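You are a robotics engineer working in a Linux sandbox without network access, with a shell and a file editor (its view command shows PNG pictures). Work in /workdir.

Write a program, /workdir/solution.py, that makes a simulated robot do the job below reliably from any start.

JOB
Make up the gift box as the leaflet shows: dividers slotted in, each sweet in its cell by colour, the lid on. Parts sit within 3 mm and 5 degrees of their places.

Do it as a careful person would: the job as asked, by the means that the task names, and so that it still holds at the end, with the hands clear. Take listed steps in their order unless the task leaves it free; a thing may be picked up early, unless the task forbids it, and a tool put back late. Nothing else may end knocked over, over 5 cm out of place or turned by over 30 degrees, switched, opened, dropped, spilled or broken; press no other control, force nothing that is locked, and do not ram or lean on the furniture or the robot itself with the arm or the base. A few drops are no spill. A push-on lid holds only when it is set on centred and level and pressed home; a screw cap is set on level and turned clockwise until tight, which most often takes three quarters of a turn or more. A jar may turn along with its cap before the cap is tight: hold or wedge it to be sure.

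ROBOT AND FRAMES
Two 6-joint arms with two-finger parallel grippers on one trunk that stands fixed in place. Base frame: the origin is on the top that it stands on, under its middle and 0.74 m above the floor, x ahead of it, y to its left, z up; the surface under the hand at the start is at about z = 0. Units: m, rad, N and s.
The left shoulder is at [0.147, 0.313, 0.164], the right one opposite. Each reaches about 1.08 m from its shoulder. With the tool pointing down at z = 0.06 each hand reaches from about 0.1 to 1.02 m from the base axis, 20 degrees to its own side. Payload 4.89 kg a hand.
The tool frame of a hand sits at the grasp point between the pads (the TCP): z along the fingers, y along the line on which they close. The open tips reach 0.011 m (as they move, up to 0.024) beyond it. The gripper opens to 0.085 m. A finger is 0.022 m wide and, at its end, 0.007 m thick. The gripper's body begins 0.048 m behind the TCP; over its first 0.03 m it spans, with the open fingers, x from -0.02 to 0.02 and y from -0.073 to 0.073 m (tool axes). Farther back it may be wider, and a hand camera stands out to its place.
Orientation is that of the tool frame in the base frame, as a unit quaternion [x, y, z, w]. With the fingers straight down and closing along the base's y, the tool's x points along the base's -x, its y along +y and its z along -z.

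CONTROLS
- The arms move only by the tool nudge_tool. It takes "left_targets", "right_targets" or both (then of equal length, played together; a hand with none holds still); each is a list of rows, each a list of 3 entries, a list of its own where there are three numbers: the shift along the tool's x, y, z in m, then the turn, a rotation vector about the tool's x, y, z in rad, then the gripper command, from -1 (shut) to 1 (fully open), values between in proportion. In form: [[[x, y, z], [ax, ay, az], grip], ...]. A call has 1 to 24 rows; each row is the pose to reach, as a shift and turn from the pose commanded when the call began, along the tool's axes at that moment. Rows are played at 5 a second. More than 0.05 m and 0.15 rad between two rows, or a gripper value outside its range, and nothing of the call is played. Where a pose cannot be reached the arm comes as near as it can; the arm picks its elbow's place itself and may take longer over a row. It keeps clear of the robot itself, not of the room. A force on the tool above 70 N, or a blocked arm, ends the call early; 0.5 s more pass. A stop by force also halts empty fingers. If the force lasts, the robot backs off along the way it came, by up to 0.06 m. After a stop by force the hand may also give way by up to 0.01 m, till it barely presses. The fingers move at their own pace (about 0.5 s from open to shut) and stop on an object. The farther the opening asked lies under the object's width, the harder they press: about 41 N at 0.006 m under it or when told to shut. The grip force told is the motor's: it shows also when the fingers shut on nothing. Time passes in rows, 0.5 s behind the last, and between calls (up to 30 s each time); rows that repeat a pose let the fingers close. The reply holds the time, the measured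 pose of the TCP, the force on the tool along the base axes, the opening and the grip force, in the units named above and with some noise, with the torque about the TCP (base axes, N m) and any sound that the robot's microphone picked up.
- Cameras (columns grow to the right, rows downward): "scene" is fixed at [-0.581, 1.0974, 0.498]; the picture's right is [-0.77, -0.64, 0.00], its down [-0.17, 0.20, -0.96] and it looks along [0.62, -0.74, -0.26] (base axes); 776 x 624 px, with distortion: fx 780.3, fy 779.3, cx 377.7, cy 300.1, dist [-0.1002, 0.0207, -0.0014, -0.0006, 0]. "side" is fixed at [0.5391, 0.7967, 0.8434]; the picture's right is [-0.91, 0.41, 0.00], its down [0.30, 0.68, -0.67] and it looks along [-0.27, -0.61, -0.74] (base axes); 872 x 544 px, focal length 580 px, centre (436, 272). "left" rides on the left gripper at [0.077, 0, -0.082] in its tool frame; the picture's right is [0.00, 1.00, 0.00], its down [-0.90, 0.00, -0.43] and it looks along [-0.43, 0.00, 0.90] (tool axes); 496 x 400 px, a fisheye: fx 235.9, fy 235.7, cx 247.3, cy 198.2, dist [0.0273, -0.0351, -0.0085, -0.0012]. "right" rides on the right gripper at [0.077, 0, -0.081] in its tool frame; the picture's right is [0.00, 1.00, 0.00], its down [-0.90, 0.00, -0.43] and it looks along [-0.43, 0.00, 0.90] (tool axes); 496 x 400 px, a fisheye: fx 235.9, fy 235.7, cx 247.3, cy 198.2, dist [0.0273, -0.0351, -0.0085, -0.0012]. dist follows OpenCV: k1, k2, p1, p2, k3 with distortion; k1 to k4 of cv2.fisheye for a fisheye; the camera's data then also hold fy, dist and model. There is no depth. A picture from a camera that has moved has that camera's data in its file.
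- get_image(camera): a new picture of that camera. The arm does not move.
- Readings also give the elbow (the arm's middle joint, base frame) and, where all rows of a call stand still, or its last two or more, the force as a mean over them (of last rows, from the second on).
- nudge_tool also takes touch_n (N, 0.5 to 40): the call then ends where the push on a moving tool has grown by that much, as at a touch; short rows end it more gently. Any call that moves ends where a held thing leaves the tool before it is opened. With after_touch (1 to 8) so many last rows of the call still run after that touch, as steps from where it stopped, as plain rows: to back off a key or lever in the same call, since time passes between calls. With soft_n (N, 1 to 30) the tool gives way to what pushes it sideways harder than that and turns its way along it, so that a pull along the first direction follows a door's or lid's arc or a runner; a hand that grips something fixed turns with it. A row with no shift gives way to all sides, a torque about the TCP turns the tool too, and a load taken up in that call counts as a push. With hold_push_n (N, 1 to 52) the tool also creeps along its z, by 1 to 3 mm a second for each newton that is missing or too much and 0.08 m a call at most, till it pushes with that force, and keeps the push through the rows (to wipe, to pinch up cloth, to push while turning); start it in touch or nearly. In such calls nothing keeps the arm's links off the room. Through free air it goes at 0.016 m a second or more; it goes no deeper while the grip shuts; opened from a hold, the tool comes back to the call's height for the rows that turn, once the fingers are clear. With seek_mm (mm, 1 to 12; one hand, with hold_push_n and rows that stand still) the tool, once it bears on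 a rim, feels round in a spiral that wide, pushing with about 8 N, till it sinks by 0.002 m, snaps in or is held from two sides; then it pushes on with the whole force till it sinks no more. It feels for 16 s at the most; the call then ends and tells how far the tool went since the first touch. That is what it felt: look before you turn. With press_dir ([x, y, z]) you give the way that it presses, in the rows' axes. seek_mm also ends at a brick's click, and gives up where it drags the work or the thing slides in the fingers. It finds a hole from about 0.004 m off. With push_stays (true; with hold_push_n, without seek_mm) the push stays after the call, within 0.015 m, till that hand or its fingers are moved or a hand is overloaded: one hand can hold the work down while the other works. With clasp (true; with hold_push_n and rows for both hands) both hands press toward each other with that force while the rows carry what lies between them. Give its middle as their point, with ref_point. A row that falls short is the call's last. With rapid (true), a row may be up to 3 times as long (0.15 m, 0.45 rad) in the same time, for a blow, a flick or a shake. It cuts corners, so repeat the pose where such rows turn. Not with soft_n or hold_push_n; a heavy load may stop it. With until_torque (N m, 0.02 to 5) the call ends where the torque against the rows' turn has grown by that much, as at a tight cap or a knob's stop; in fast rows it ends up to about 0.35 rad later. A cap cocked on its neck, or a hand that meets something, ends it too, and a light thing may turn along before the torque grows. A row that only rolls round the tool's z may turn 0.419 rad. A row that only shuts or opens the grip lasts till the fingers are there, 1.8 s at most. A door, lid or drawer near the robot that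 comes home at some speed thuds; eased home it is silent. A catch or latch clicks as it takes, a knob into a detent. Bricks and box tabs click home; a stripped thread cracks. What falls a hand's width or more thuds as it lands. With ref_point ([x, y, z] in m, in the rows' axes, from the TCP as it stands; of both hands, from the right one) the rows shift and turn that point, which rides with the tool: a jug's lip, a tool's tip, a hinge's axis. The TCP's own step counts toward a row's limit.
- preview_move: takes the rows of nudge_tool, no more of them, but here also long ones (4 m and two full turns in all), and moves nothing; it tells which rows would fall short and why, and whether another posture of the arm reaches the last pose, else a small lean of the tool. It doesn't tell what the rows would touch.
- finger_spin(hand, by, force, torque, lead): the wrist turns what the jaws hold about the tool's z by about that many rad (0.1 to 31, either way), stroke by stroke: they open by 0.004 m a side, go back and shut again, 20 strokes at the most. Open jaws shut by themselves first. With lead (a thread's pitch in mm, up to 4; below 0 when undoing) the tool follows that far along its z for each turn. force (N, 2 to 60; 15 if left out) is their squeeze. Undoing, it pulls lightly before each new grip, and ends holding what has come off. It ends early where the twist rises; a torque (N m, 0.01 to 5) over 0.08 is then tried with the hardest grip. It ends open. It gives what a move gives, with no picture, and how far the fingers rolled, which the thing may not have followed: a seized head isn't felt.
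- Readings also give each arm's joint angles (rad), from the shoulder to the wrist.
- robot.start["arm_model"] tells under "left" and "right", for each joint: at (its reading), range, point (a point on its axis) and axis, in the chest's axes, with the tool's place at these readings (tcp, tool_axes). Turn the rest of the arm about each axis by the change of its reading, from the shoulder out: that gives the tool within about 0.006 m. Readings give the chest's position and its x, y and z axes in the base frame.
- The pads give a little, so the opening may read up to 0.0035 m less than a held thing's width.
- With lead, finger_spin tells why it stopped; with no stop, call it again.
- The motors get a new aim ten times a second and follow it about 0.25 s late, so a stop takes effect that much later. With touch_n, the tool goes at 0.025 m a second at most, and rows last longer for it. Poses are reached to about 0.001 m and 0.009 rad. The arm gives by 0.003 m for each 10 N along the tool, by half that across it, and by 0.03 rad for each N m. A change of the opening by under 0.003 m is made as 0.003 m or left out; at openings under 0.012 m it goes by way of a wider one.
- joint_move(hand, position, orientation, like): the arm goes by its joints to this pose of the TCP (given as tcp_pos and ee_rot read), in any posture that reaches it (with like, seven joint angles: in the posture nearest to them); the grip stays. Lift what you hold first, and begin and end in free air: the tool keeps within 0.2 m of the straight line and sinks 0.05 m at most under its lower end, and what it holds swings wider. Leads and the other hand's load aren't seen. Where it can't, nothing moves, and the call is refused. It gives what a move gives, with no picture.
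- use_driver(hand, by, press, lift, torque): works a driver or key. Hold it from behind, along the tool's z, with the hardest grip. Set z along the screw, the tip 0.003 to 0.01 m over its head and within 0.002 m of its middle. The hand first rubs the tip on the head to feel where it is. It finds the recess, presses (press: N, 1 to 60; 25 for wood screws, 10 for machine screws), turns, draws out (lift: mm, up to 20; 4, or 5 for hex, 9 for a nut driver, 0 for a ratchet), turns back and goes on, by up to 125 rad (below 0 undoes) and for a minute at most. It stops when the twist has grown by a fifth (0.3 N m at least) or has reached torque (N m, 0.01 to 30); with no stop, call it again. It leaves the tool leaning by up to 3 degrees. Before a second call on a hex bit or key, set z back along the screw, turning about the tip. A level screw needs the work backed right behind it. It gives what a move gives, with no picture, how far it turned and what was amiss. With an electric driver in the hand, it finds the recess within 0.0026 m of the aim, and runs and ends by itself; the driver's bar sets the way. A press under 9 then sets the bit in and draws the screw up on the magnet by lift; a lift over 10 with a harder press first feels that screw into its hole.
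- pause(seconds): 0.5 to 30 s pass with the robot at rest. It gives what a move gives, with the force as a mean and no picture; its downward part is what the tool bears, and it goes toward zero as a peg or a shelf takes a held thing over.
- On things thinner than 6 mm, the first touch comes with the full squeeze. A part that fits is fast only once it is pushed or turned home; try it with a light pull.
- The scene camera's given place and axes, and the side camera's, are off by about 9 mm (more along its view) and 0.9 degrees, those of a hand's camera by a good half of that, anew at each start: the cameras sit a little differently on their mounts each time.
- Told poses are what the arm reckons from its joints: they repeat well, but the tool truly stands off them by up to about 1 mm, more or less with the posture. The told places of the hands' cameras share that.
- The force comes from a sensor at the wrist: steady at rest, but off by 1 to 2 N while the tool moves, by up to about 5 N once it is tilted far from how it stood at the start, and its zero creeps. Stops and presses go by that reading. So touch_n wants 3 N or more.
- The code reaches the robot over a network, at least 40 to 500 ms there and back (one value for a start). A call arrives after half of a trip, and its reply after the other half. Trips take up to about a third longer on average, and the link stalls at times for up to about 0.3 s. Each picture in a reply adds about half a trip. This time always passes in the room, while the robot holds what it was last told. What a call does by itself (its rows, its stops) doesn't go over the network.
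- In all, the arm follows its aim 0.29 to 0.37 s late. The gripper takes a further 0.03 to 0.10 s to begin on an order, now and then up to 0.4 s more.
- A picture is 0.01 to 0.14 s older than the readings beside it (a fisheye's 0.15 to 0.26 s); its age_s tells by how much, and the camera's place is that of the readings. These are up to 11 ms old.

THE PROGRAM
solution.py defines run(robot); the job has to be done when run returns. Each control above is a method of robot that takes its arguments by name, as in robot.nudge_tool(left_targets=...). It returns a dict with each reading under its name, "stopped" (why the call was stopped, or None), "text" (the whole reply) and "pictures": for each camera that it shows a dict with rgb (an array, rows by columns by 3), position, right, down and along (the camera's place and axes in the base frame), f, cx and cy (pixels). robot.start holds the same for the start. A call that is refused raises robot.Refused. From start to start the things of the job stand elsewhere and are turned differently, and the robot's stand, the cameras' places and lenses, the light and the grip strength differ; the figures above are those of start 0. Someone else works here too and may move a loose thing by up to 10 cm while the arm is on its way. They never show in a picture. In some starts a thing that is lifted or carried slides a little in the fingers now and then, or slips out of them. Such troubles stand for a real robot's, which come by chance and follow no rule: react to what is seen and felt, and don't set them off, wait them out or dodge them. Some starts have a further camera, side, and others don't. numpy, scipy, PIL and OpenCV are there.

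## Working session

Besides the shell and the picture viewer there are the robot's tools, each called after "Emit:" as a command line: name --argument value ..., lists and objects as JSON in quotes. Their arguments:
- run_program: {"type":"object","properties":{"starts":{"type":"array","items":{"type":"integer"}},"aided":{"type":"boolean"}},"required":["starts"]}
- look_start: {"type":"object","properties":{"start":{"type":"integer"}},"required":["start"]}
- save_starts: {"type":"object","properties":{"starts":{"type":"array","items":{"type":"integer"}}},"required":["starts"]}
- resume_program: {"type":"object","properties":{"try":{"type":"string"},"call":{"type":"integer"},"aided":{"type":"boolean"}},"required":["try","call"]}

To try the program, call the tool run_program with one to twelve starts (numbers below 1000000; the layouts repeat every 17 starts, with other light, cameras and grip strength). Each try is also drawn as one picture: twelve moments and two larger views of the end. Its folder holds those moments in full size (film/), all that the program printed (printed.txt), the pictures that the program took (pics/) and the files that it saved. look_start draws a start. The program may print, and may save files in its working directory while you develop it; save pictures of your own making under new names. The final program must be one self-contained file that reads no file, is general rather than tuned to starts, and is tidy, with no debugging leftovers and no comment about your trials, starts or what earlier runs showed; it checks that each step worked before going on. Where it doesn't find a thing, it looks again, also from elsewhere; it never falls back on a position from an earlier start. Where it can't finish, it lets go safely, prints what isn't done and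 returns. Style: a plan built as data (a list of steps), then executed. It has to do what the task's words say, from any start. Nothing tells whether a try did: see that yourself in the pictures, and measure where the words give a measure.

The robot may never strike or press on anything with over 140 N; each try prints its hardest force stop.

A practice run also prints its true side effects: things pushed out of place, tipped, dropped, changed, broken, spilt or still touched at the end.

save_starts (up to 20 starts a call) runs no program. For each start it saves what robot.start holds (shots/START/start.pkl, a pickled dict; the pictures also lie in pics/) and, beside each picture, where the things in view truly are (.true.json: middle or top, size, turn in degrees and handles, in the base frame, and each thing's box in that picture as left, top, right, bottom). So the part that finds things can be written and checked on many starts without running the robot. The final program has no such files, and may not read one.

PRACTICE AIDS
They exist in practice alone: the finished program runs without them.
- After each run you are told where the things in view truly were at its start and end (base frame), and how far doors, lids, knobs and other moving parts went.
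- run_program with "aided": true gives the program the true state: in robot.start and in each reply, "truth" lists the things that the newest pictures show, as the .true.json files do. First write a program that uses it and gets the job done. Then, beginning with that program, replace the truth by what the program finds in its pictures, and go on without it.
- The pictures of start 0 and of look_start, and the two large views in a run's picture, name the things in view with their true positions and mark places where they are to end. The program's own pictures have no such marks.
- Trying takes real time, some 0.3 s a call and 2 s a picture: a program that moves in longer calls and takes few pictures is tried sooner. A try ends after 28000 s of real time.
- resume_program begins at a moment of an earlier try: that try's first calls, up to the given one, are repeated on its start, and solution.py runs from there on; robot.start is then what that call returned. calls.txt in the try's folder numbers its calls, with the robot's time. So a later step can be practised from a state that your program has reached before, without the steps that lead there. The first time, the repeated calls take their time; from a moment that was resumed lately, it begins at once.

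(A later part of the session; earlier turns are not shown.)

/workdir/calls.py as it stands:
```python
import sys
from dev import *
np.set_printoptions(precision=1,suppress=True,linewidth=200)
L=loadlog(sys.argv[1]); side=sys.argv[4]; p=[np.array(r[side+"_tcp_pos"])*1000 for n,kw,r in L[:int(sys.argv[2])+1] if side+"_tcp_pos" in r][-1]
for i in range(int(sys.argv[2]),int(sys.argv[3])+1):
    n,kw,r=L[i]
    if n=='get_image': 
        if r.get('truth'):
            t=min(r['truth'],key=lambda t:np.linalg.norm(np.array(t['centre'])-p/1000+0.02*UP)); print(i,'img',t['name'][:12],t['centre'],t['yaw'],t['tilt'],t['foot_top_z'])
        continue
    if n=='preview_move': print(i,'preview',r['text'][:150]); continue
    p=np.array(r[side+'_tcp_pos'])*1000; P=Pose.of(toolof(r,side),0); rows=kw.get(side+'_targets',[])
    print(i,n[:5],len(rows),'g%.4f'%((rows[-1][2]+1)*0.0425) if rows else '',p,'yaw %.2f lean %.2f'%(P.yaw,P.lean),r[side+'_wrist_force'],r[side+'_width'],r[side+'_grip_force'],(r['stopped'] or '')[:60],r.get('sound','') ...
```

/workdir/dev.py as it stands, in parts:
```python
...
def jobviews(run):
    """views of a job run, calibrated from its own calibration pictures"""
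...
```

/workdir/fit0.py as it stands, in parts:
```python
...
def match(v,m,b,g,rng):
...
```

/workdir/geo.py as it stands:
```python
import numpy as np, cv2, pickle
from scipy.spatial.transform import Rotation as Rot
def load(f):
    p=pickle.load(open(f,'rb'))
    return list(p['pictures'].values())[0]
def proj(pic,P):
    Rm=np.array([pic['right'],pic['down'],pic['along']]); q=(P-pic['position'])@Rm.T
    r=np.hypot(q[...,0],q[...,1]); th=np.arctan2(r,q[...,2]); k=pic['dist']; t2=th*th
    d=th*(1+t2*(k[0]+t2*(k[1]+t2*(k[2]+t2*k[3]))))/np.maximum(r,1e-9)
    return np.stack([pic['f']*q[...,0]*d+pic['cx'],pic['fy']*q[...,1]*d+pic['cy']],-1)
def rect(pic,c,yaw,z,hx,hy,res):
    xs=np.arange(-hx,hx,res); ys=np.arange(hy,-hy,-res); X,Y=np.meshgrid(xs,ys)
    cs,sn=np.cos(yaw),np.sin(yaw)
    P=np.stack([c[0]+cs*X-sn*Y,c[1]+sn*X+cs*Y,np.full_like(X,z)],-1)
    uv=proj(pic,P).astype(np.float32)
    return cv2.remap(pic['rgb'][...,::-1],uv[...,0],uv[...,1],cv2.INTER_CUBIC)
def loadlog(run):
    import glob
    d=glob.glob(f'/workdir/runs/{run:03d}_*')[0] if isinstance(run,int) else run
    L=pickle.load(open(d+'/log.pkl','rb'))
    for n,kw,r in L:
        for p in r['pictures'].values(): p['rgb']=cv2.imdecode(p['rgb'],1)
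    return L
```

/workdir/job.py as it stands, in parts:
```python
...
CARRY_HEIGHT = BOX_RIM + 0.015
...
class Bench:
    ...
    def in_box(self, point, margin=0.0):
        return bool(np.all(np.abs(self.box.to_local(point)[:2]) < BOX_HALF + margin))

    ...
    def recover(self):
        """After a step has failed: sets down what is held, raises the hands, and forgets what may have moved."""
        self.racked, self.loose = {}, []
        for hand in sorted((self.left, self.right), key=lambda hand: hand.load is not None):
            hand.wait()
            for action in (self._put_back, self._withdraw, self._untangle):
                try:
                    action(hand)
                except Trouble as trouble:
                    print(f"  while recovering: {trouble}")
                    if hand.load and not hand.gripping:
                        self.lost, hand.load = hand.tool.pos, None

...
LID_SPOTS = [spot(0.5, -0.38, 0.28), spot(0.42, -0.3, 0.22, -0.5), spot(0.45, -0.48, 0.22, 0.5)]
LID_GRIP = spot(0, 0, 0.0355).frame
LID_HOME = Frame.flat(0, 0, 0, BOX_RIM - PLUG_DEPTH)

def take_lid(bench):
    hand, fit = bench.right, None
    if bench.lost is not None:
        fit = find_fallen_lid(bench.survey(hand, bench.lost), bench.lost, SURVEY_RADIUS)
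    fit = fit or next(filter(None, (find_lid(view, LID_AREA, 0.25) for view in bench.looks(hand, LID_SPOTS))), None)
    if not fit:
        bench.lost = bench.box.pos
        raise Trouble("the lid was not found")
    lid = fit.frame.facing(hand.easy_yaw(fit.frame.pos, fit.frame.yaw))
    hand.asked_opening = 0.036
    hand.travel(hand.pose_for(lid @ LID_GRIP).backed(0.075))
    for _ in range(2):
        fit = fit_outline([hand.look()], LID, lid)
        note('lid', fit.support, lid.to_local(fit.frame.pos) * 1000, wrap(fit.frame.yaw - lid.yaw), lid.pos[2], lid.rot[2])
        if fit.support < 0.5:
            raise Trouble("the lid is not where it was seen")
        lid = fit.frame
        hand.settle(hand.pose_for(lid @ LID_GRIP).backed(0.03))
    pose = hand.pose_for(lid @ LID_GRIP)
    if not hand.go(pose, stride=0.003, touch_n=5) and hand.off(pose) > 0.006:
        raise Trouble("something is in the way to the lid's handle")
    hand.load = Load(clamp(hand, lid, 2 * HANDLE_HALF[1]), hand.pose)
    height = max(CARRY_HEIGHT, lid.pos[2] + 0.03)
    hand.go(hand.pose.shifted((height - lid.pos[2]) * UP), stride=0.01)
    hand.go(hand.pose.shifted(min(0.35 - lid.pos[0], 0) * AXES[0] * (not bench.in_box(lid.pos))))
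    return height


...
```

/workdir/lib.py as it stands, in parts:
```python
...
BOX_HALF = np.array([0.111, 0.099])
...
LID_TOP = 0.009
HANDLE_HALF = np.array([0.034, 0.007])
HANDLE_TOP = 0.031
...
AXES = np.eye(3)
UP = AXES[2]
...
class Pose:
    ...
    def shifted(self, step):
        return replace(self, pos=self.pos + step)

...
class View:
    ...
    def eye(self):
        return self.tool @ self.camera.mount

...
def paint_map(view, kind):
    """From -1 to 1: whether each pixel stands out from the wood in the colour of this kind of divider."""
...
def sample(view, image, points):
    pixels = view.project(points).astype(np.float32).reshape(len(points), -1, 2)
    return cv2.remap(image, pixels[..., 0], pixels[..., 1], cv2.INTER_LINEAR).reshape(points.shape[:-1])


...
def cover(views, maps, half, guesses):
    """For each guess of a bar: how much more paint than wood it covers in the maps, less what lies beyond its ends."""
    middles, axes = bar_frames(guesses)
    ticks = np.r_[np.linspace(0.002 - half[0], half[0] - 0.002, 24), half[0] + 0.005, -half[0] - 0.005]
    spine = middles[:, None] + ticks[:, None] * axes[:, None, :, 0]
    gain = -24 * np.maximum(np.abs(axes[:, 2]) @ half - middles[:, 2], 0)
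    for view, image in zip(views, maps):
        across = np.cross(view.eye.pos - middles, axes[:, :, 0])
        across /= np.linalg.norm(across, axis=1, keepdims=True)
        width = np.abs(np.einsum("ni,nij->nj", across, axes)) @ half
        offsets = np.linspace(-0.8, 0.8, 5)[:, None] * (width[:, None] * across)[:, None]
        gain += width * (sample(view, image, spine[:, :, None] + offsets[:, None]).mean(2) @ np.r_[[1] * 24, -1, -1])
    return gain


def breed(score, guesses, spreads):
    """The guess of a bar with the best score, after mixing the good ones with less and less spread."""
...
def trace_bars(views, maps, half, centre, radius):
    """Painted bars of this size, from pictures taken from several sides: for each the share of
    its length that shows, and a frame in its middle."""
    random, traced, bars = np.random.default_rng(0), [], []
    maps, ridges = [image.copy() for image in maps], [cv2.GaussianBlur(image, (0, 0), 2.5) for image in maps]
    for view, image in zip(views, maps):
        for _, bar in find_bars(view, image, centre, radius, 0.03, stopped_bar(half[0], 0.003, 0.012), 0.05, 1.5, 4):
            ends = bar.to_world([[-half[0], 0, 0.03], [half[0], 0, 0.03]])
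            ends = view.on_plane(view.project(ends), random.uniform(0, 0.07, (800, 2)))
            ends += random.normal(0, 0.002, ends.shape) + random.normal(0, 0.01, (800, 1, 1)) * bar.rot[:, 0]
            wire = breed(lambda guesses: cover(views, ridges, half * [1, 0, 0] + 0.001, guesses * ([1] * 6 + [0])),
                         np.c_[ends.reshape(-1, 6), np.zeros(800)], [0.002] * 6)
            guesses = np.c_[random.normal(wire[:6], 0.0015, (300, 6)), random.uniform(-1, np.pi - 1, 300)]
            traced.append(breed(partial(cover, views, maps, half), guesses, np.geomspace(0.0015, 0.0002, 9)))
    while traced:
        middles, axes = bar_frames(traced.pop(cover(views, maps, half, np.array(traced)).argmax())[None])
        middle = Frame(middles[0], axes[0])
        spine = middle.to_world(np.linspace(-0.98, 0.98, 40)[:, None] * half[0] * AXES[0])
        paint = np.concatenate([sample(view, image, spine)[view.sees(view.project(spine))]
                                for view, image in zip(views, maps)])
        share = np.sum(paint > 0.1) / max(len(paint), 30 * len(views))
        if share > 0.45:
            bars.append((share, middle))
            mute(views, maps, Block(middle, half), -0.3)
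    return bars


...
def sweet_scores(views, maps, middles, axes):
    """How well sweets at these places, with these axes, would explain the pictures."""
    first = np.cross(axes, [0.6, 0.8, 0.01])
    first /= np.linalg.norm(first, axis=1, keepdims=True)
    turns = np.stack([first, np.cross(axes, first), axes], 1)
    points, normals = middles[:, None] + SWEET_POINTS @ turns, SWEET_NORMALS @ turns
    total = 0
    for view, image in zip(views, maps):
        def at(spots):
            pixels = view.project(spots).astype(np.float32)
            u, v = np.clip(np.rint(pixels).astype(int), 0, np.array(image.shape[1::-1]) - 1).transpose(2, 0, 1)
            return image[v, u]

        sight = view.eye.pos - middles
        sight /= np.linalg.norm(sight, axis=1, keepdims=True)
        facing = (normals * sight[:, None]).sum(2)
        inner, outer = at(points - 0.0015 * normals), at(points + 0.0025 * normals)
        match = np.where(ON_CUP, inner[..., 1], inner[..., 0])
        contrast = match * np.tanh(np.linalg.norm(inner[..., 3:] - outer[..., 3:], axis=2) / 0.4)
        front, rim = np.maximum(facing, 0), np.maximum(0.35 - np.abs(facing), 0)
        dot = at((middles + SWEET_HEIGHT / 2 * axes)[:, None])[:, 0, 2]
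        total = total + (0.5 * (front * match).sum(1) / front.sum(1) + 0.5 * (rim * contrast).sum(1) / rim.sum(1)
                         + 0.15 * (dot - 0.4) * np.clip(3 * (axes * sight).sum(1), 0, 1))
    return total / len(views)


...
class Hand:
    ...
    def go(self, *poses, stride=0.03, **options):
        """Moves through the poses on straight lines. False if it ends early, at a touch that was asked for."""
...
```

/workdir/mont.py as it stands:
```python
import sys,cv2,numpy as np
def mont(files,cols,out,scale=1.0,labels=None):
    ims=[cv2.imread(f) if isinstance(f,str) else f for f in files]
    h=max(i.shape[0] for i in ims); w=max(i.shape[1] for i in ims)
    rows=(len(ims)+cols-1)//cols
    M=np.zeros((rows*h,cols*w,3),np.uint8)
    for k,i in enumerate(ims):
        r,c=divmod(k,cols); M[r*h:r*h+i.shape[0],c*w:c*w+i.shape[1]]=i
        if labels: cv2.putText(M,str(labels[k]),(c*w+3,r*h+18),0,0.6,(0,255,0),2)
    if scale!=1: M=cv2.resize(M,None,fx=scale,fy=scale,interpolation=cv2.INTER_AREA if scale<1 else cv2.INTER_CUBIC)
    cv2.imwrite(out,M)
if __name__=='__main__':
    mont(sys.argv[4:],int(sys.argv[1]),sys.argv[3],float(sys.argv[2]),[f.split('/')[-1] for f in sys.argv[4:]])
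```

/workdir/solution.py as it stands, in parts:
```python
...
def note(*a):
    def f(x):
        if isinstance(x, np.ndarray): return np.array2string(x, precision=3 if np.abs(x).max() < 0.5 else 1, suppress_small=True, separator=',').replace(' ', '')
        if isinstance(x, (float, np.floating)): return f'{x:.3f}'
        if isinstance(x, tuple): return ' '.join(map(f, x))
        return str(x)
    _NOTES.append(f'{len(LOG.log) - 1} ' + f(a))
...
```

```bash
cd /workdir; for s in 3 1; do echo == $s; grep -v " sink \| bar " runs/026_start$s/notes.txt | sed -n '/put the lid/,$p' | cut -c1-140 | head -30; done; python3 calls.py runs/026_start1 60 84 right | grep -v preview | cut -c1-130
```

```text
== 3
28 STEP put the lid on
30 track 1.000 1.000 [0.154,0.106,0.] 0.000
35 lid 0.994 [-0.9,-0.5,0.] 0.001 0.000 [0.,0.,1.]
37 lid 0.956 [-0.157,0.183,0.] -0.001 0.000 [0.,0.,1.]
39 clamp 0.014 40.200
40 TROUBLE it has slipped out of the right hand
46 STEP put the lid on
55 fallen lid [0.07, 0.07, 0.09, 0.08, 0.09, 0.08, 0.07, 0.08, 0.08]
60 lid 0.997 [-0.8,-0.7,0.] 0.000 0.000 [0.,0.,1.]
62 lid 0.041 [0.2,2.2,0.] 0.032 0.000 [0.,0.,1.]
62 TROUBLE the lid is not where it was seen
68 STEP put the lid on
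77 fallen lid [0.09, 0.1, 0.09, 0.09, 0.09, 0.09, 0.08, 0.1, 0.09]
82 lid 0.991 [-0.277,-0.24,0.] 0.001 0.000 [0.,0.,1.]
84 lid 0.922 [-0.045,0.231,0.] -0.000 0.000 [0.,0.,1.]
86 clamp 0.014 40.900
89 INJECT [430.1,-416.2,95.8] False
89 TROUBLE it has slipped out of the right hand
95 STEP put the lid on
104 fallen lid [0.12, 0.19, 0.11, 0.15, 0.11, 0.08, 0.1, 0.18, 0.21]
109 lid 0.956 [-1.,-0.9,0.] 0.001 0.000 [0.,0.,1.]
111 lid 0.925 [0.158,0.12,0.] -0.000 0.000 [0.,0.,1.]
113 clamp 0.014 40.400
119 track 0.282 0.148 [-0.3,3.5,0.] -0.001
124 track 0.304 0.153 [0.2,1.3,0.] -0.002
135 level 0.000 [-0.,-0.002] 8.200
138 track 0.481 0.451 [0.1,0.9,0.] 0.002
143 track 0.581 0.383 [0.2,1.9,0.] 0.004
143 held 0.679 [0.068,0.09,-0.] 0.001
153 wiggle 5
== 1
27 STEP put the lid on
29 track 0.980 0.963 [-0.073,-0.19,0.] -0.000
34 lid 0.959 [-0.8,1.,0.] -0.001 0.000 [0.,0.,1.]
37 lid 0.918 [0.294,0.184,0.] 0.001 0.000 [0.,0.,1.]
40 clamp 0.014 38.800
45 INJECT [320.2,-162.1,96.3] False
45 TROUBLE it has slipped out of the right hand
51 STEP put the lid on
60 fallen lid [0.87, 0.87, 0.38, 0.29, 0.4, 0.87, 0.87, 0.87, 0.87, 0.23, 0.22, 0.21, 0.26, 0.25, 0.25, 0.24, 0.23, 0.25]
62 lid 0.881 [-0.192,0.058,-0.] -0.000 0.027 [-0.3,0.,1.]
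64 lid 0.836 [0.165,0.128,-0.] -0.001 0.027 [-0.3,-0.,1.]
69 clamp 0.014 39.100
74 track 0.105 0.097 [0.22,-0.272,0.] -0.015
79 track 0.362 0.301 [0.3,0.6,0.] -0.002
84 track 0.352 0.279 [0.004,0.344,0.] -0.001
95 level 0.194 [-0.012,0.] 9.640
98 track 0.575 0.457 [-1.2,0.9,0.] 0.002
98 held 0.761 [0.036,0.292,-0.] 0.004
119 pressed 21.530 39.799
123 lid on 0.732 [-0.3,-0.1,-0.6] [-0.,-0.001,-0.004]
123 STEP clear the hands
60 img clear lid [0.336, -0.2, 0.042] 133.0 15 [-0.003, 0.087]
61 nudge 14 g0.0360 [ 353.7 -218.8  133.6] yaw -0.80 lean -0.27 [-0.6, 0.5, -0.7] 0.0364 0.1   []
62 img clear lid [0.336, -0.2, 0.042] 133.0 15 [-0.003, 0.087]
63 nudge 6 g0.0360 [ 345.1 -209.7   90.6] yaw -0.81 lean -0.27 [-1.2, 0.4, -0.1] 0.0364 0.0   []
64 img clear lid [0.336, -0.2, 0.042] 133.0 15 [-0.003, 0.087]
65 nudge 2 g0.0360 [ 346.  -209.5   90.7] yaw -0.81 lean -0.26 [-1.9, 0.0, -0.7] 0.0364 0.0   []
66 nudge 2 g0.0360 [ 346.1 -209.7   89.5] yaw -0.81 lean -0.27 [-1.0, 0.9, -0.1] 0.0364 0.0   []
67 nudge 2 g0.0360 [ 345.  -209.3   90.4] yaw -0.80 lean -0.27 [-1.5, 0.6, -0.2] 0.0364 0.1   []
68 nudge 11 g0.0360 [ 340.  -204.    61.2] yaw -0.81 lean -0.27 [-1.0, 0.8, 0.0] 0.0364 0.0   []
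69 nudge 3 g0.0000 [ 340.1 -204.1   61.3] yaw -0.81 lean -0.27 [0.1, 0.6, 0.5] 0.014 39.1   []
70 nudge 5 g0.0000 [ 339.5 -204.    95.3] yaw -0.81 lean -0.27 [-1.2, 1.0, -3.0] 0.014 38.7   []
71 nudge 2 g0.0000 [ 339.5 -204.    95.2] yaw -0.81 lean -0.27 [-1.0, 1.1, -2.8] 0.014 38.7   []
73 nudge 19 g0.0000 [362.4  14.2  95.3] yaw 0.00 lean -0.00 [-0.7, -1.3, -2.0] 0.014 38.4   []
74 img clear lid [0.362, 0.014, 0.075] 180.0 1 [0.057, 0.093]
76 nudge 7 g0.0000 [360.3 -30.8 259.8] yaw -0.00 lean -0.00 [-0.6, 0.2, -2.2] 0.014 39.6   []
77 img clear lid [0.36, -0.031, 0.24] 180.0 1 [0.222, 0.258]
78 nudge 7 g0.0000 [354.2  33.6  97. ] yaw 0.06 lean 0.00 [0.1, 0.0, -1.1] 0.014 38.6   []
79 img clear lid [0.354, 0.033, 0.077] -176.0 2 [0.057, 0.096]
81 nudge 7 g0.0000 [360.4 -29.5 260.3] yaw 0.06 lean 0.00 [0.0, -0.3, -1.8] 0.014 38.5   []
82 img clear lid [0.36, -0.03, 0.24] -176.0 1 [0.221, 0.259]
83 nudge 7 g0.0000 [354.4  31.9  95.9] yaw 0.06 lean 0.00 [0.0, -1.0, -1.8] 0.014 38.7   []
84 img clear lid [0.354, 0.032, 0.076] -176.0 1 [0.057, 0.094]
```

```bash
cd /workdir && cat src/[a-m]_*.py > lib.py; cat > /tmp/q.py <<'E'
import sys; sys.path.insert(0,'/workdir')
import lib
from dev import *
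lib.note=lambda *a: None
import glob
half = np.array([*HANDLE_HALF, (HANDLE_TOP - LID_TOP) / 2])
for run in sorted(glob.glob('/workdir/runs/026_*')):
    V,L=jobviews(run)
    for l in open(run+'/notes.txt'):
        if 'fallen lid' in l:
            e=int(l.split()[0]); ks=[i for i in sorted(V) if i<=e and V[i].side=='right'][-3:]; W=[V[k] for k in ks]
            t=[t for k in ks for t in V[k].truth or [] if 'lid' in t['name']][-1]
            bars=trace_bars(W,[paint_map(v,'long') for v in W],half,np.array(t['centre']),0.17)
            print(run[-10:],ks,t['centre'],t['yaw'],t['tilt'],[(round(s,2),np.rint(b.pos*1000).tolist(),round(np.degrees(b.yaw))) for s,b in bars], max(eval(l.split('lid')[1]) or [0]))
E
python3 /tmp/q.py
```

```text
026_start0 [70, 73, 76] [0.479, -0.245, 0.016] 10.0 0 [(np.float64(1.0), [480.0, -245.0, 20.0], -170)] 0.87
026_start1 [54, 57, 60] [0.336, -0.2, 0.042] 133.0 15 [(np.float64(1.0), [338.0, -201.0, 49.0], 133), (np.float64(0.61), [166.0, -263.0, 31.0], 58)] 0.87
026_start2 [52, 55, 58] [0.299, -0.128, 0.042] 170.0 15 [(np.float64(0.83), [299.0, -130.0, 47.0], 169)] 0.81
026_start3 [49, 52, 55] [0.492, -0.45, 0.016] 88.0 0 [(np.float64(1.0), [489.0, -453.0, 36.0], 46)] 0.09
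026_start3 [71, 74, 77] [0.535, -0.416, 0.016] 88.0 0 [(np.float64(1.0), [534.0, -416.0, 22.0], 87)] 0.1
026_start3 [98, 101, 104] [0.513, -0.417, 0.016] 88.0 0 [(np.float64(1.0), [508.0, -412.0, 35.0], 161)] 0.21
026_start4 [50, 53, 56] [0.564, -0.355, 0.016] -173.0 0 [(np.float64(1.0), [565.0, -356.0, 21.0], -172)] 0.95
026_start5 [49, 52, 55] [0.499, -0.303, 0.016] -110.0 0 [(np.float64(1.0), [493.0, -310.0, 36.0], 36), (np.float64(0.62), [502.0, -288.0, 34.0], 37)] 0.09
026_start6 [53, 56, 59] [0.36, -0.323, 0.024] 65.0 6 [(np.float64(1.0), [361.0, -324.0, 28.0], 65)] 0.95
026_start7 [50, 53, 56] [0.501, -0.306, 0.016] -96.0 0 [(np.float64(1.0), [502.0, -306.0, 19.0], 84)] 0.92
```

```bash
cd /workdir && python3 t.py v/insp.pkl > v/insp_before.txt 2>&1; python3 - <<'E'
def sub(path, a, b, n=1):
    s=open(path).read(); assert s.count(a)==n, (path, a, s.count(a)); open(path,'w').write(s.replace(a,b))
S='src/c_stray.py'; J='job.py'
sub(S,'''            wire = breed(lambda guesses: cover(views, ridges, half * [1, 0, 0] + 0.001, guesses * ([1] * 6 + [0])),
                         np.c_[ends.reshape(-1, 6), np.zeros(800)], [0.002] * 6)
            guesses = np.c_[random.normal(wire[:6], 0.0015, (300, 6)), random.uniform(-1, np.pi - 1, 300)]
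            traced.append(breed(partial(cover, views, maps, half), guesses, np.geomspace(0.0015, 0.0002, 9)))
''','''            rough = np.c_[ends.reshape(-1, 6), np.zeros(800)]
            wire = breed(lambda guesses: cover(views, ridges, half * [1, 0, 0] + 0.001, guesses * ([1] * 6 + [0])),
                         rough, [0.002] * 6)
            rolled = np.c_[random.normal(wire[:6], 0.0015, (300, 6)), random.uniform(-1, np.pi - 1, 300)]
            traced.append(breed(partial(cover, views, maps, half), np.r_[rolled, rough],
                                np.geomspace(0.0015, 0.0002, 9)))
''')
sub(J,'''    height = max(CARRY_HEIGHT, lid.pos[2] + 0.03)
    hand.go(hand.pose.shifted((height - lid.pos[2]) * UP), stride=0.01)
    hand.go(hand.pose.shifted(min(0.35 - lid.pos[0], 0) * AXES[0] * (not bench.in_box(lid.pos))))
    return height
''','''    height = max(CARRY_HEIGHT + np.abs(lid.rot[2, :2]) @ BOX_HALF, lid.pos[2] + 0.03)
    hand.go(hand.pose.shifted((height - lid.pos[2]) * UP), stride=0.01)
    if lid.pos[0] > LID_PASSAGE and not bench.in_box(lid.pos):
        hand.go(hand.pose.shifted((LID_PASSAGE - lid.pos[0]) * AXES[0]))
    return height
''')
sub(J,'''LID_GRIP = ''','''LID_PASSAGE = 0.35    # the x at which the lid is carried past the leaflet
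LID_GRIP = ''')
sub(J,'''def take_lid(bench):
''','''def take_lid(bench):
    """Lifts the lid by its handle, and gives the height at which it is carried."""
''')
E
cat src/[a-m]_*.py > lib.py; python3 /tmp/q.py | cut -c1-170; python3 t.py v/insp.pkl > v/insp_after.txt 2>&1; diff v/insp_before.txt v/insp_after.txt | grep '^[<>]' | sort -k2,2n -s | cut -c1-190 | head -64
```

```text
026_start0 [70, 73, 76] [0.479, -0.245, 0.016] 10.0 0 [(np.float64(1.0), [480.0, -245.0, 20.0], -170)] 0.87
026_start1 [54, 57, 60] [0.336, -0.2, 0.042] 133.0 15 [(np.float64(1.0), [337.0, -200.0, 49.0], 133)] 0.87
026_start2 [52, 55, 58] [0.299, -0.128, 0.042] 170.0 15 [(np.float64(0.84), [299.0, -130.0, 48.0], 170)] 0.81
026_start3 [49, 52, 55] [0.492, -0.45, 0.016] 88.0 0 [(np.float64(1.0), [489.0, -453.0, 36.0], 46)] 0.09
026_start3 [71, 74, 77] [0.535, -0.416, 0.016] 88.0 0 [(np.float64(1.0), [531.0, -407.0, 33.0], 29)] 0.1
026_start3 [98, 101, 104] [0.513, -0.417, 0.016] 88.0 0 [(np.float64(1.0), [508.0, -412.0, 35.0], 161)] 0.21
026_start4 [50, 53, 56] [0.564, -0.355, 0.016] -173.0 0 [(np.float64(1.0), [565.0, -356.0, 21.0], 7)] 0.95
026_start5 [49, 52, 55] [0.499, -0.303, 0.016] -110.0 0 [(np.float64(1.0), [493.0, -310.0, 36.0], 36), (np.float64(0.62), [502.0, -288.0, 34.0], 37)] 0.09
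026_start6 [53, 56, 59] [0.36, -0.323, 0.024] 65.0 6 [(np.float64(1.0), [361.0, -325.0, 28.0], 64)] 0.95
026_start7 [50, 53, 56] [0.501, -0.306, 0.016] -96.0 0 [(np.float64(1.0), [502.0, -306.0, 19.0], 84)] 0.92
< 0 s0 149 l z58 d[0,-1,0][0,-1,0] t0/1 0.92 n7.3 e0.90
> 0 s0 149 l z58 d[0,-1,0][0,-1,0] t0/1 0.92 n7.3 e0.86
< 1 s0 259 s GHOST[373,-260,10] 0.78 n-0.4 e0.40
> 1 s0 259 s GHOST[374,-264,10] 0.78 n-0.4 e0.39
< 2 s0 268 s z20 d[-1,0,0][-1,0,0] t180/178 1.00 n4.5 e0.81 | z20 d[-2,1,-1][-2,1,-1] t180/175 0.99 n4.0 e0.66
> 2 s0 268 s z20 d[-1,0,0][-1,0,0] t180/179 1.00 n4.4 e0.83 | z20 d[-2,1,-1][-2,1,-1] t180/175 0.99 n4.0 e0.66
< 3 s0 277 s z20 d[-1,0,0][-1,0,0] t180/177 0.99 n3.4 e0.70 | z20 d[0,-1,0][0,-1,0] t180/177 0.85 n3.2 e0.70
> 3 s0 277 s z20 d[-1,0,0][-1,0,0] t180/178 1.00 n3.5 e0.74 | z20 d[0,-1,0][0,-1,0] t180/178 0.86 n3.2 e0.75
< 5 s10 72 l z20 d[0,-1,0][0,-1,0] t0/3 0.94 n7.3 e0.58 | z20 d[0,0,0][0,0,-1] t0/5 0.81 n7.8 e0.63
> 5 s10 72 l z20 d[0,-1,0][0,-1,0] t0/2 0.94 n7.4 e0.64 | z20 d[0,0,1][0,0,-1] t0/5 0.82 n7.7 e0.62
< 6 s10 81 l z20 d[1,0,0][1,0,0] t0/4 0.74 n7.6 e0.58 | z20 d[0,-2,1][0,-2,1] t0/5 0.57 n7.1 e0.59
> 6 s10 81 l z20 d[1,0,0][1,0,0] t0/3 0.73 n7.7 e0.66 | z20 d[0,-2,1][0,-2,1] t0/4 0.65 n7.2 e0.59
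< 7 s10 247 l z20 d[0,0,0][0,0,-1] t0/5 0.72 n8.0 e0.60
> 7 s10 247 l z20 d[0,0,-1][0,0,-1] t0/3 0.73 n8.2 e0.76
< 10 s11 332 s z29 d[0,0,0][0,0,0] t180/178 0.84 n3.3 e0.77 | z20 d[-1,1,0][-1,1,0] t180/172 0.70 n1.6 e0.59
> 10 s11 332 s z29 d[0,0,0][0,0,0] t180/178 0.81 n3.3 e0.79 | z20 d[-1,1,0][-1,1,0] t180/172 0.71 n1.5 e0.59
< 13 s12 335 l z29 d[-1,1,1][-1,1,1] t0/5 0.74 n6.6 e0.61
> 13 s12 335 l z29 d[-1,1,0][-1,1,0] t0/4 0.72 n6.6 e0.61
< 15 s2 146 l z12 d[-1,0,1][0,0,1] t0/4 0.91 n5.8 e0.69
> 15 s2 146 l z12 d[-1,0,1][-1,0,1] t0/4 0.90 n5.7 e0.68
< 22 s6 109 l z20 d[-1,1,1][-1,1,1] t0/7 0.59 n9.6 e0.62 | z20 d[-1,1,1][-1,1,1] t0/3 0.59 n7.3 e0.73
> 22 s6 109 l z20 d[-2,1,1][-1,1,1] t0/7 0.67 n9.8 e0.61 | z20 d[-1,1,1][-1,1,1] t0/3 0.58 n7.4 e0.74
< 23 s6 118 l z20 d[1,0,2][1,0,2] t0/4 0.69 n6.8 e0.49 | z20 d[1,0,1][1,0,1] t0/4 0.68 n6.2 e0.52
> 23 s6 118 l z20 d[1,0,2][1,0,2] t0/5 0.69 n6.7 e0.48 | z20 d[1,0,1][1,0,1] t0/4 0.67 n6.0 e0.55
< 24 s6 249 l z25 d[-1,0,0][-1,0,0] t10/8 0.89 n7.3 e0.69
> 24 s6 249 l z25 d[-1,0,0][-1,0,0] t10/7 0.87 n7.2 e0.68
< 28 s8 73 l z20 d[0,0,0][0,0,0] t0/3 0.94 n7.0 e0.54 | z20 d[0,1,0][0,2,-1] t0/6 0.93 n6.9 e0.52
> 28 s8 73 l z20 d[0,1,0][0,1,-1] t0/5 0.94 n7.0 e0.52 | z20 d[0,0,0][0,0,0] t0/3 0.94 n7.2 e0.53
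< 29 s8 82 l z20 d[-1,1,0][-1,1,0] t0/3 0.91 n6.6 e0.67 | z20 d[-2,-1,2][-2,-1,1] t0/5 0.77 n7.0 e0.59
> 29 s8 82 l z20 d[0,1,0][0,1,0] t0/3 0.94 n6.5 e0.67 | z20 d[-2,-1,2][-2,-1,2] t0/5 0.79 n6.9 e0.64
```

```bash
cd /workdir && cat > /tmp/q2.py <<'E'
import sys; sys.path.insert(0,'/workdir')
from dev import *
rows=[]
for run,ks in (('026_start3',[49,52,55]),('026_start5',[49,52,55])):
    V,L=jobviews('/workdir/runs/'+run)
    rows.append(np.hstack([V[k].raw for k in ks])); rows.append(np.hstack([np.repeat(((paint_map(V[k],'long')+1)*127).astype(np.uint8)[...,None],3,2) for k in ks]))
cv2.imwrite('/workdir/v/a.png',cv2.resize(np.vstack(rows),None,fx=0.7,fy=0.7)[...,::-1])
E
python3 /tmp/q2.py
```

```text
(no output)
```

View /workdir/v/a.png

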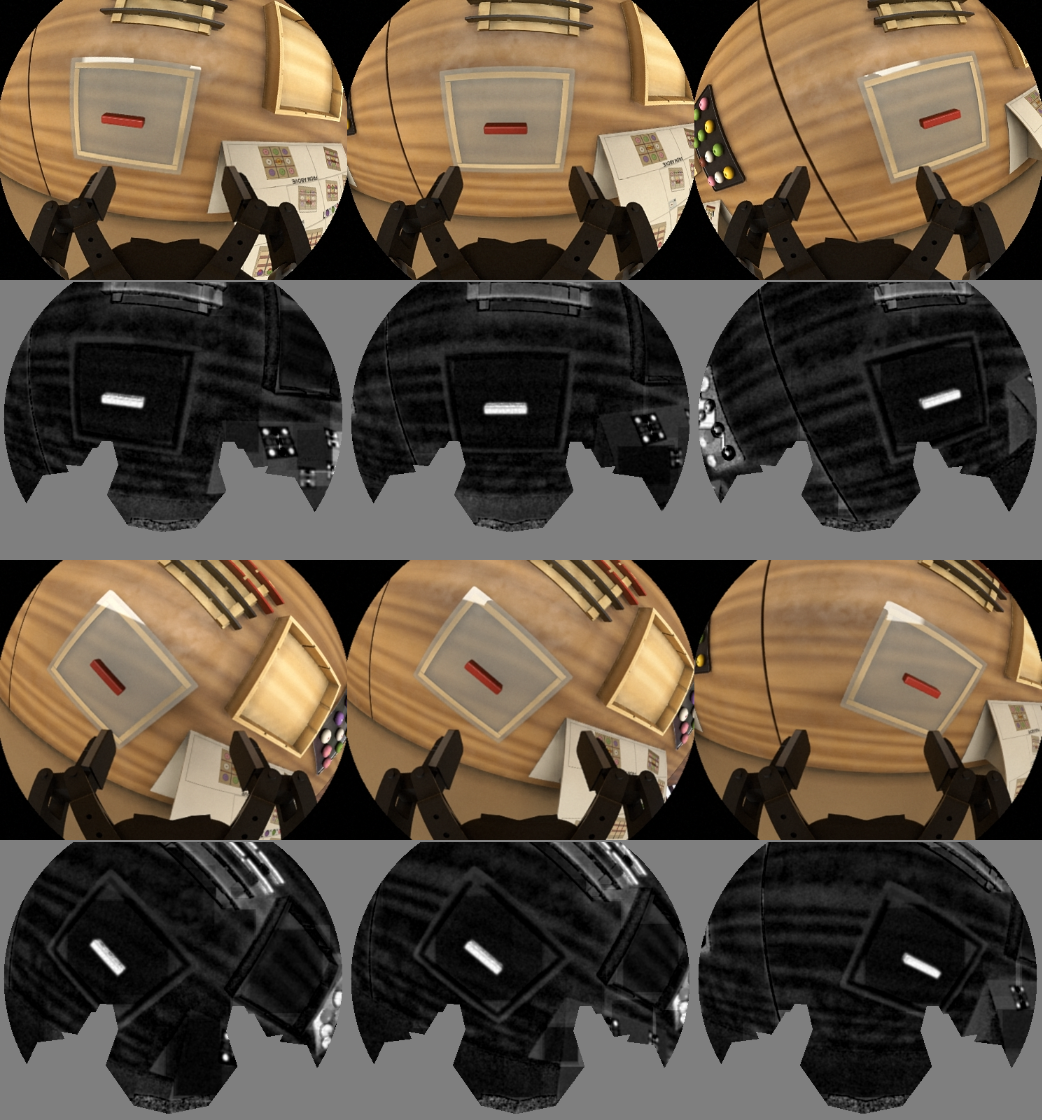

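```bash
cd /workdir && python3 - <<'E'
def sub(path, a, b, n=1):
    s=open(path).read(); assert s.count(a)==n, (path, a, s.count(a)); open(path,'w').write(s.replace(a,b))
S='src/c_stray.py'
sub(S,'''            traced.append(breed(partial(cover, views, maps, half), np.r_[rolled, rough],
                                np.geomspace(0.0015, 0.0002, 9)))
''','''            traced.append(breed(partial(cover, views, maps, half), rolled, np.geomspace(0.0015, 0.0002, 9)))
''')
sub(S,'''        across = np.cross(view.eye.pos - middles, axes[:, :, 0])
        across /= np.linalg.norm(across, axis=1, keepdims=True)
''','''        sight = view.eye.pos - middles
        across = np.cross(sight / np.linalg.norm(sight, axis=1, keepdims=True), axes[:, :, 0])
        shortening = np.linalg.norm(across, axis=1)
        across /= shortening[:, None]
''')
sub(S,'''        gain += width * (sample(view, image, spine[:, :, None] + offsets[:, None]).mean(2) @ np.r_[[1] * 24, -1, -1])
''','''        paint = sample(view, image, spine[:, :, None] + offsets[:, None]).mean(2)
        gain += shortening * width * (paint @ np.r_[[1] * 24, -1, -1])
''')
E
cat src/[a-m]_*.py > lib.py; sed -i 's/max(eval(l.split(.lid.)\[1\]) or \[0\])/(lambda f: f and (round(f.support,2), np.rint(f.frame.pos*1000).tolist()))(find_fallen_lid(W,np.array(t["centre"])+0.02,0.17))/' /tmp/q.py; python3 /tmp/q.py | sed 's/np.float64//g' | cut -c1-190; python3 t.py v/insp.pkl 2>&1 | cut -c1-150
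```

```text
026_start0 [70, 73, 76] [0.479, -0.245, 0.016] 10.0 0 [((1.0), [480.0, -245.0, 21.0], -169)] (0.86, [479.0, -245.0, -1.0])
026_start1 [54, 57, 60] [0.336, -0.2, 0.042] 133.0 15 [((1.0), [337.0, -200.0, 48.0], 132), ((0.47), [162.0, -264.0, 31.0], 41)] (0.87, [333.0, -197.0, 27.0])
026_start2 [52, 55, 58] [0.299, -0.128, 0.042] 170.0 15 [((0.84), [299.0, -130.0, 47.0], -11)] (0.81, [299.0, -125.0, 27.0])
026_start3 [49, 52, 55] [0.492, -0.45, 0.016] 88.0 0 [((0.99), [493.0, -451.0, 21.0], 88)] (0.92, [493.0, -450.0, -0.0])
026_start3 [71, 74, 77] [0.535, -0.416, 0.016] 88.0 0 [((0.98), [536.0, -416.0, 19.0], 90)] (0.95, [536.0, -417.0, -1.0])
026_start3 [98, 101, 104] [0.513, -0.417, 0.016] 88.0 0 [((1.0), [513.0, -417.0, 21.0], 88)] (0.94, [513.0, -417.0, 0.0])
026_start4 [50, 53, 56] [0.564, -0.355, 0.016] -173.0 0 [((1.0), [564.0, -356.0, 21.0], 9)] (0.95, [564.0, -355.0, -0.0])
026_start5 [49, 52, 55] [0.499, -0.303, 0.016] -110.0 0 [((1.0), [500.0, -304.0, 19.0], 71)] (0.93, [500.0, -304.0, -1.0])
026_start6 [53, 56, 59] [0.36, -0.323, 0.024] 65.0 6 [((1.0), [361.0, -324.0, 28.0], 64)] (0.95, [359.0, -323.0, 8.0])
026_start7 [50, 53, 56] [0.501, -0.306, 0.016] -96.0 0 [((0.99), [502.0, -306.0, 19.0], 85)] (0.92, [501.0, -306.0, -0.0])
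0 s0 149 l z58 d[0,-1,0][0,-1,0] t0/1 0.92 n7.2 e0.83
1 s0 259 s GHOST[373,-260,11] 0.79 n-0.3 e0.45
2 s0 268 s z20 d[-1,0,0][-1,0,0] t180/178 1.00 n4.5 e0.82 | z20 d[-2,0,0][-2,0,0] t180/176 0.99 n4.0 e0.66
3 s0 277 s z20 d[-1,0,0][-1,0,0] t180/177 0.99 n3.4 e0.70 | z20 d[0,-1,0][0,-1,0] t180/178 0.84 n3.2 e0.75
4 s0 411 s z48 d[-1,0,1][-1,0,1] t90/88 0.98 n8.0 e0.59
5 s10 72 l z20 d[0,-1,0][0,-1,0] t0/2 0.93 n7.4 e0.62 | z20 d[0,0,0][0,0,-1] t0/4 0.81 n7.8 e0.63
6 s10 81 l z20 d[1,0,0][1,0,0] t0/4 0.72 n7.6 e0.58 | z20 d[1,-2,1][1,-2,1] t0/4 0.62 n7.2 e0.59
7 s10 247 l z20 d[0,0,-1][0,0,-1] t0/5 0.71 n8.3 e0.60
8 s11 85 l z49 d[0,0,0][0,0,0] t18/18 0.95 n4.1 e0.75
9 s11 204 l z30 d[0,0,1][0,0,1] t93/97 0.96 n10.5 e0.86
10 s11 332 s z29 d[0,0,0][0,0,0] t180/179 0.79 n3.4 e0.82 | z20 d[-1,1,0][-1,1,0] t180/172 0.71 n1.5 e0.57
11 s11 456 s z38 d[0,0,0][0,0,0] t84/82 0.99 n6.7 e0.70
12 s12 97 l z39 d[-1,0,1][-1,0,1] t92/85 0.99 n8.6 e0.79
13 s12 335 l z29 d[-1,1,0][-1,1,0] t0/4 0.74 n6.6 e0.61
14 s14 94 l z19 d[0,1,1][0,1,1] t90/84 0.96 n4.4 e0.63
15 s2 146 l z12 d[-1,0,1][-1,0,1] t0/3 0.91 n5.8 e0.71
16 s2 263 s z45 d[-1,-1,0][-1,-1,0] t103/108 0.99 n7.6 e0.70
17 s2 407 s z2 d[0,0,1][0,0,1] t90/90 0.99 n7.9 e0.87
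18 s2 447 s z2 d[0,-1,1][0,-1,1] t90/90 0.98 n9.5 e0.86
19 s3 193 l z48 d[0,0,1][0,0,1] t90/94 0.99 n11.5 e0.72
20 s3 324 s z41 d[0,0,0][0,0,0] t81/79 0.99 n8.3 e0.85
21 s3 470 s z45 d[1,0,0][0,0,0] t100/104 0.87 n9.9 e0.70
22 s6 109 l z20 d[-1,1,1][-1,1,0] t0/8 0.64 n9.6 e0.62 | z20 d[-1,1,1][-1,1,1] t0/3 0.61 n7.5 e0.74
23 s6 118 l z20 d[1,0,2][1,0,2] t0/5 0.69 n7.0 e0.48 | z20 d[1,0,1][1,0,1] t0/5 0.68 n6.0 e0.47
24 s6 249 l z25 d[-1,0,0][-1,0,0] t10/8 0.92 n7.3 e0.73
25 s6 374 s z39 d[0,1,1][0,1,1] t90/84 0.99 n8.8 e0.77
26 s6 442 s z32 d[0,0,1][0,0,1] t90/93 0.99 n6.5 e0.80
27 s6 583 s z40 d[0,0,1][0,0,1] t79/83 0.98 n6.3 e0.80
28 s8 73 l z20 d[0,1,0][0,1,-1] t0/5 0.96 n7.0 e0.50 | z20 d[0,0,0][0,0,0] t0/3 0.93 n7.2 e0.54
29 s8 82 l z20 d[-1,1,0][-1,1,0] t0/3 0.90 n6.7 e0.67 | z20 d[-2,-1,2][-2,-1,2] t0/5 0.79 n6.8 e0.61
```

```bash
cd /workdir && python3 - <<'E'
def sub(path, a, b, n=1):
    s=open(path).read(); assert s.count(a)==n, (path, a, s.count(a)); open(path,'w').write(s.replace(a,b))
J='job.py'
sub(J,'''        except Trouble as trouble:
            print(f"{name}: {trouble}")''','''        except (Trouble, np.linalg.LinAlgError) as trouble:
            print(f"{name}: {trouble}")''')
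E
cat > final.py <<'E'
# assembles the final solution.py
import glob,re,ast,sys
s=''.join(open(f).read() for f in sorted(glob.glob('/workdir/src/[a-m]_*.py')))+open('/workdir/job.py').read()
s='\n'.join(l for l in s.split('\n') if not re.match(r'\s*note\(',l))
s=re.sub(r'\n{4,}','\n\n\n',s)
s=re.sub(r'\n+(# -{20,})',r'\n\n\n\1',s)
assert 'note(' not in s
t=ast.parse(s)
open(sys.argv[1] if len(sys.argv)>1 else '/workdir/solution.py','w').write(s)
names=[n.id for n in ast.walk(t) if isinstance(n,ast.Name) and isinstance(n.ctx,ast.Load)]+[n.attr for n in ast.walk(t) if isinstance(n,ast.Attribute) and isinstance(n.ctx,ast.Load)]
for n in ast.walk(t):
    if isinstance(n,(ast.FunctionDef,ast.ClassDef)) and n.name not in names and not n.name.startswith('__') and n.name!='run': print('unused',n.name)
    if isinstance(n,ast.Name) and isinstance(n.ctx,ast.Store) and n.id not in names and n.id!='_': print('unused name',n.id,n.lineno)
    if isinstance(n,ast.Attribute) and isinstance(n.ctx,ast.Store) and n.attr not in names: print('unused attr',n.attr)
    if isinstance(n,(ast.Import,ast.ImportFrom)):
        for a in n.names:
            if (a.asname or a.name) not in names: print('unused import',a.name)
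    if isinstance(n,ast.FunctionDef):
        loads={m.id for m in ast.walk(n) if isinstance(m,ast.Name) and isinstance(m.ctx,ast.Load)}
        for v in {m.id for m in ast.walk(n) if isinstance(m,ast.Name) and isinstance(m.ctx,ast.Store)}|{a.arg for a in n.args.args}:
            if v not in loads and v not in ('_','self'): print('unused local',n.name,v)
for i,l in enumerate(s.split('\n'),1):
    if len(l)>120: print(i,len(l),l.strip())
print(len(s.split('\n')),'lines')
E
python3 final.py
```

```text
unused import map_coordinates
unused local stand_up gap
482 122 return [(0, 0, half, half_width, 1.0)] + [(s * (half + beyond), 0, beyond - 0.004, half_width, -0.3) for s in (1, -1)]
816 122 flats = [view.from_above(Frame.flat(*centre[:2], 0, z), radius, CELL_SIZE, image[..., 0] + 0.7 * image[..., 1])[0]
830 124 guesses = random.multivariate_normal(best.mean(0), 1.5 * np.cov(best.T) + np.diag([1e-7] * 3 + [1e-3] * 3), 250)
956 121 """A pose within reach that brings the camera near to `eye`, with the target in the clear part of its picture."""
988 121 path.append(Pose(last.pos + t * (pose.pos - last.pos), *(last.angles + t * (pose.angles - last.angles))))
1398 122 return divider.rot[2, 2] > 0.97 and abs(divider.pos[2] - RACK_FLOOR - 0.002) < 0.005 and not bench.in_box(divider.pos)
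1562 121 walls = sorted((line_in_box(kind, WALL, each) for each in (side, -side)), key=lambda wall: (bench.box @ wall).pos[0])
1581 123 wiggles = [swing(across, 0.0015), swing(along, 0.0018), circle(0.002), swing(along, 0.003), swing(across, 0, 0.02)]
1782 127 for yaw, lean, (opening, back, cost) in product(yaws, leans, ((0.054, 0.016, 0), (0.046, 0.016, 0.2), (0.05, 0.028, 0.6))):
1804 121 drag_sweet(bench, sweet.middle + (SWEET_HEIGHT / 2 + 0.004 * np.sin(sweet.tilt)) * UP, middle - sweet.middle)
1978 lines
```

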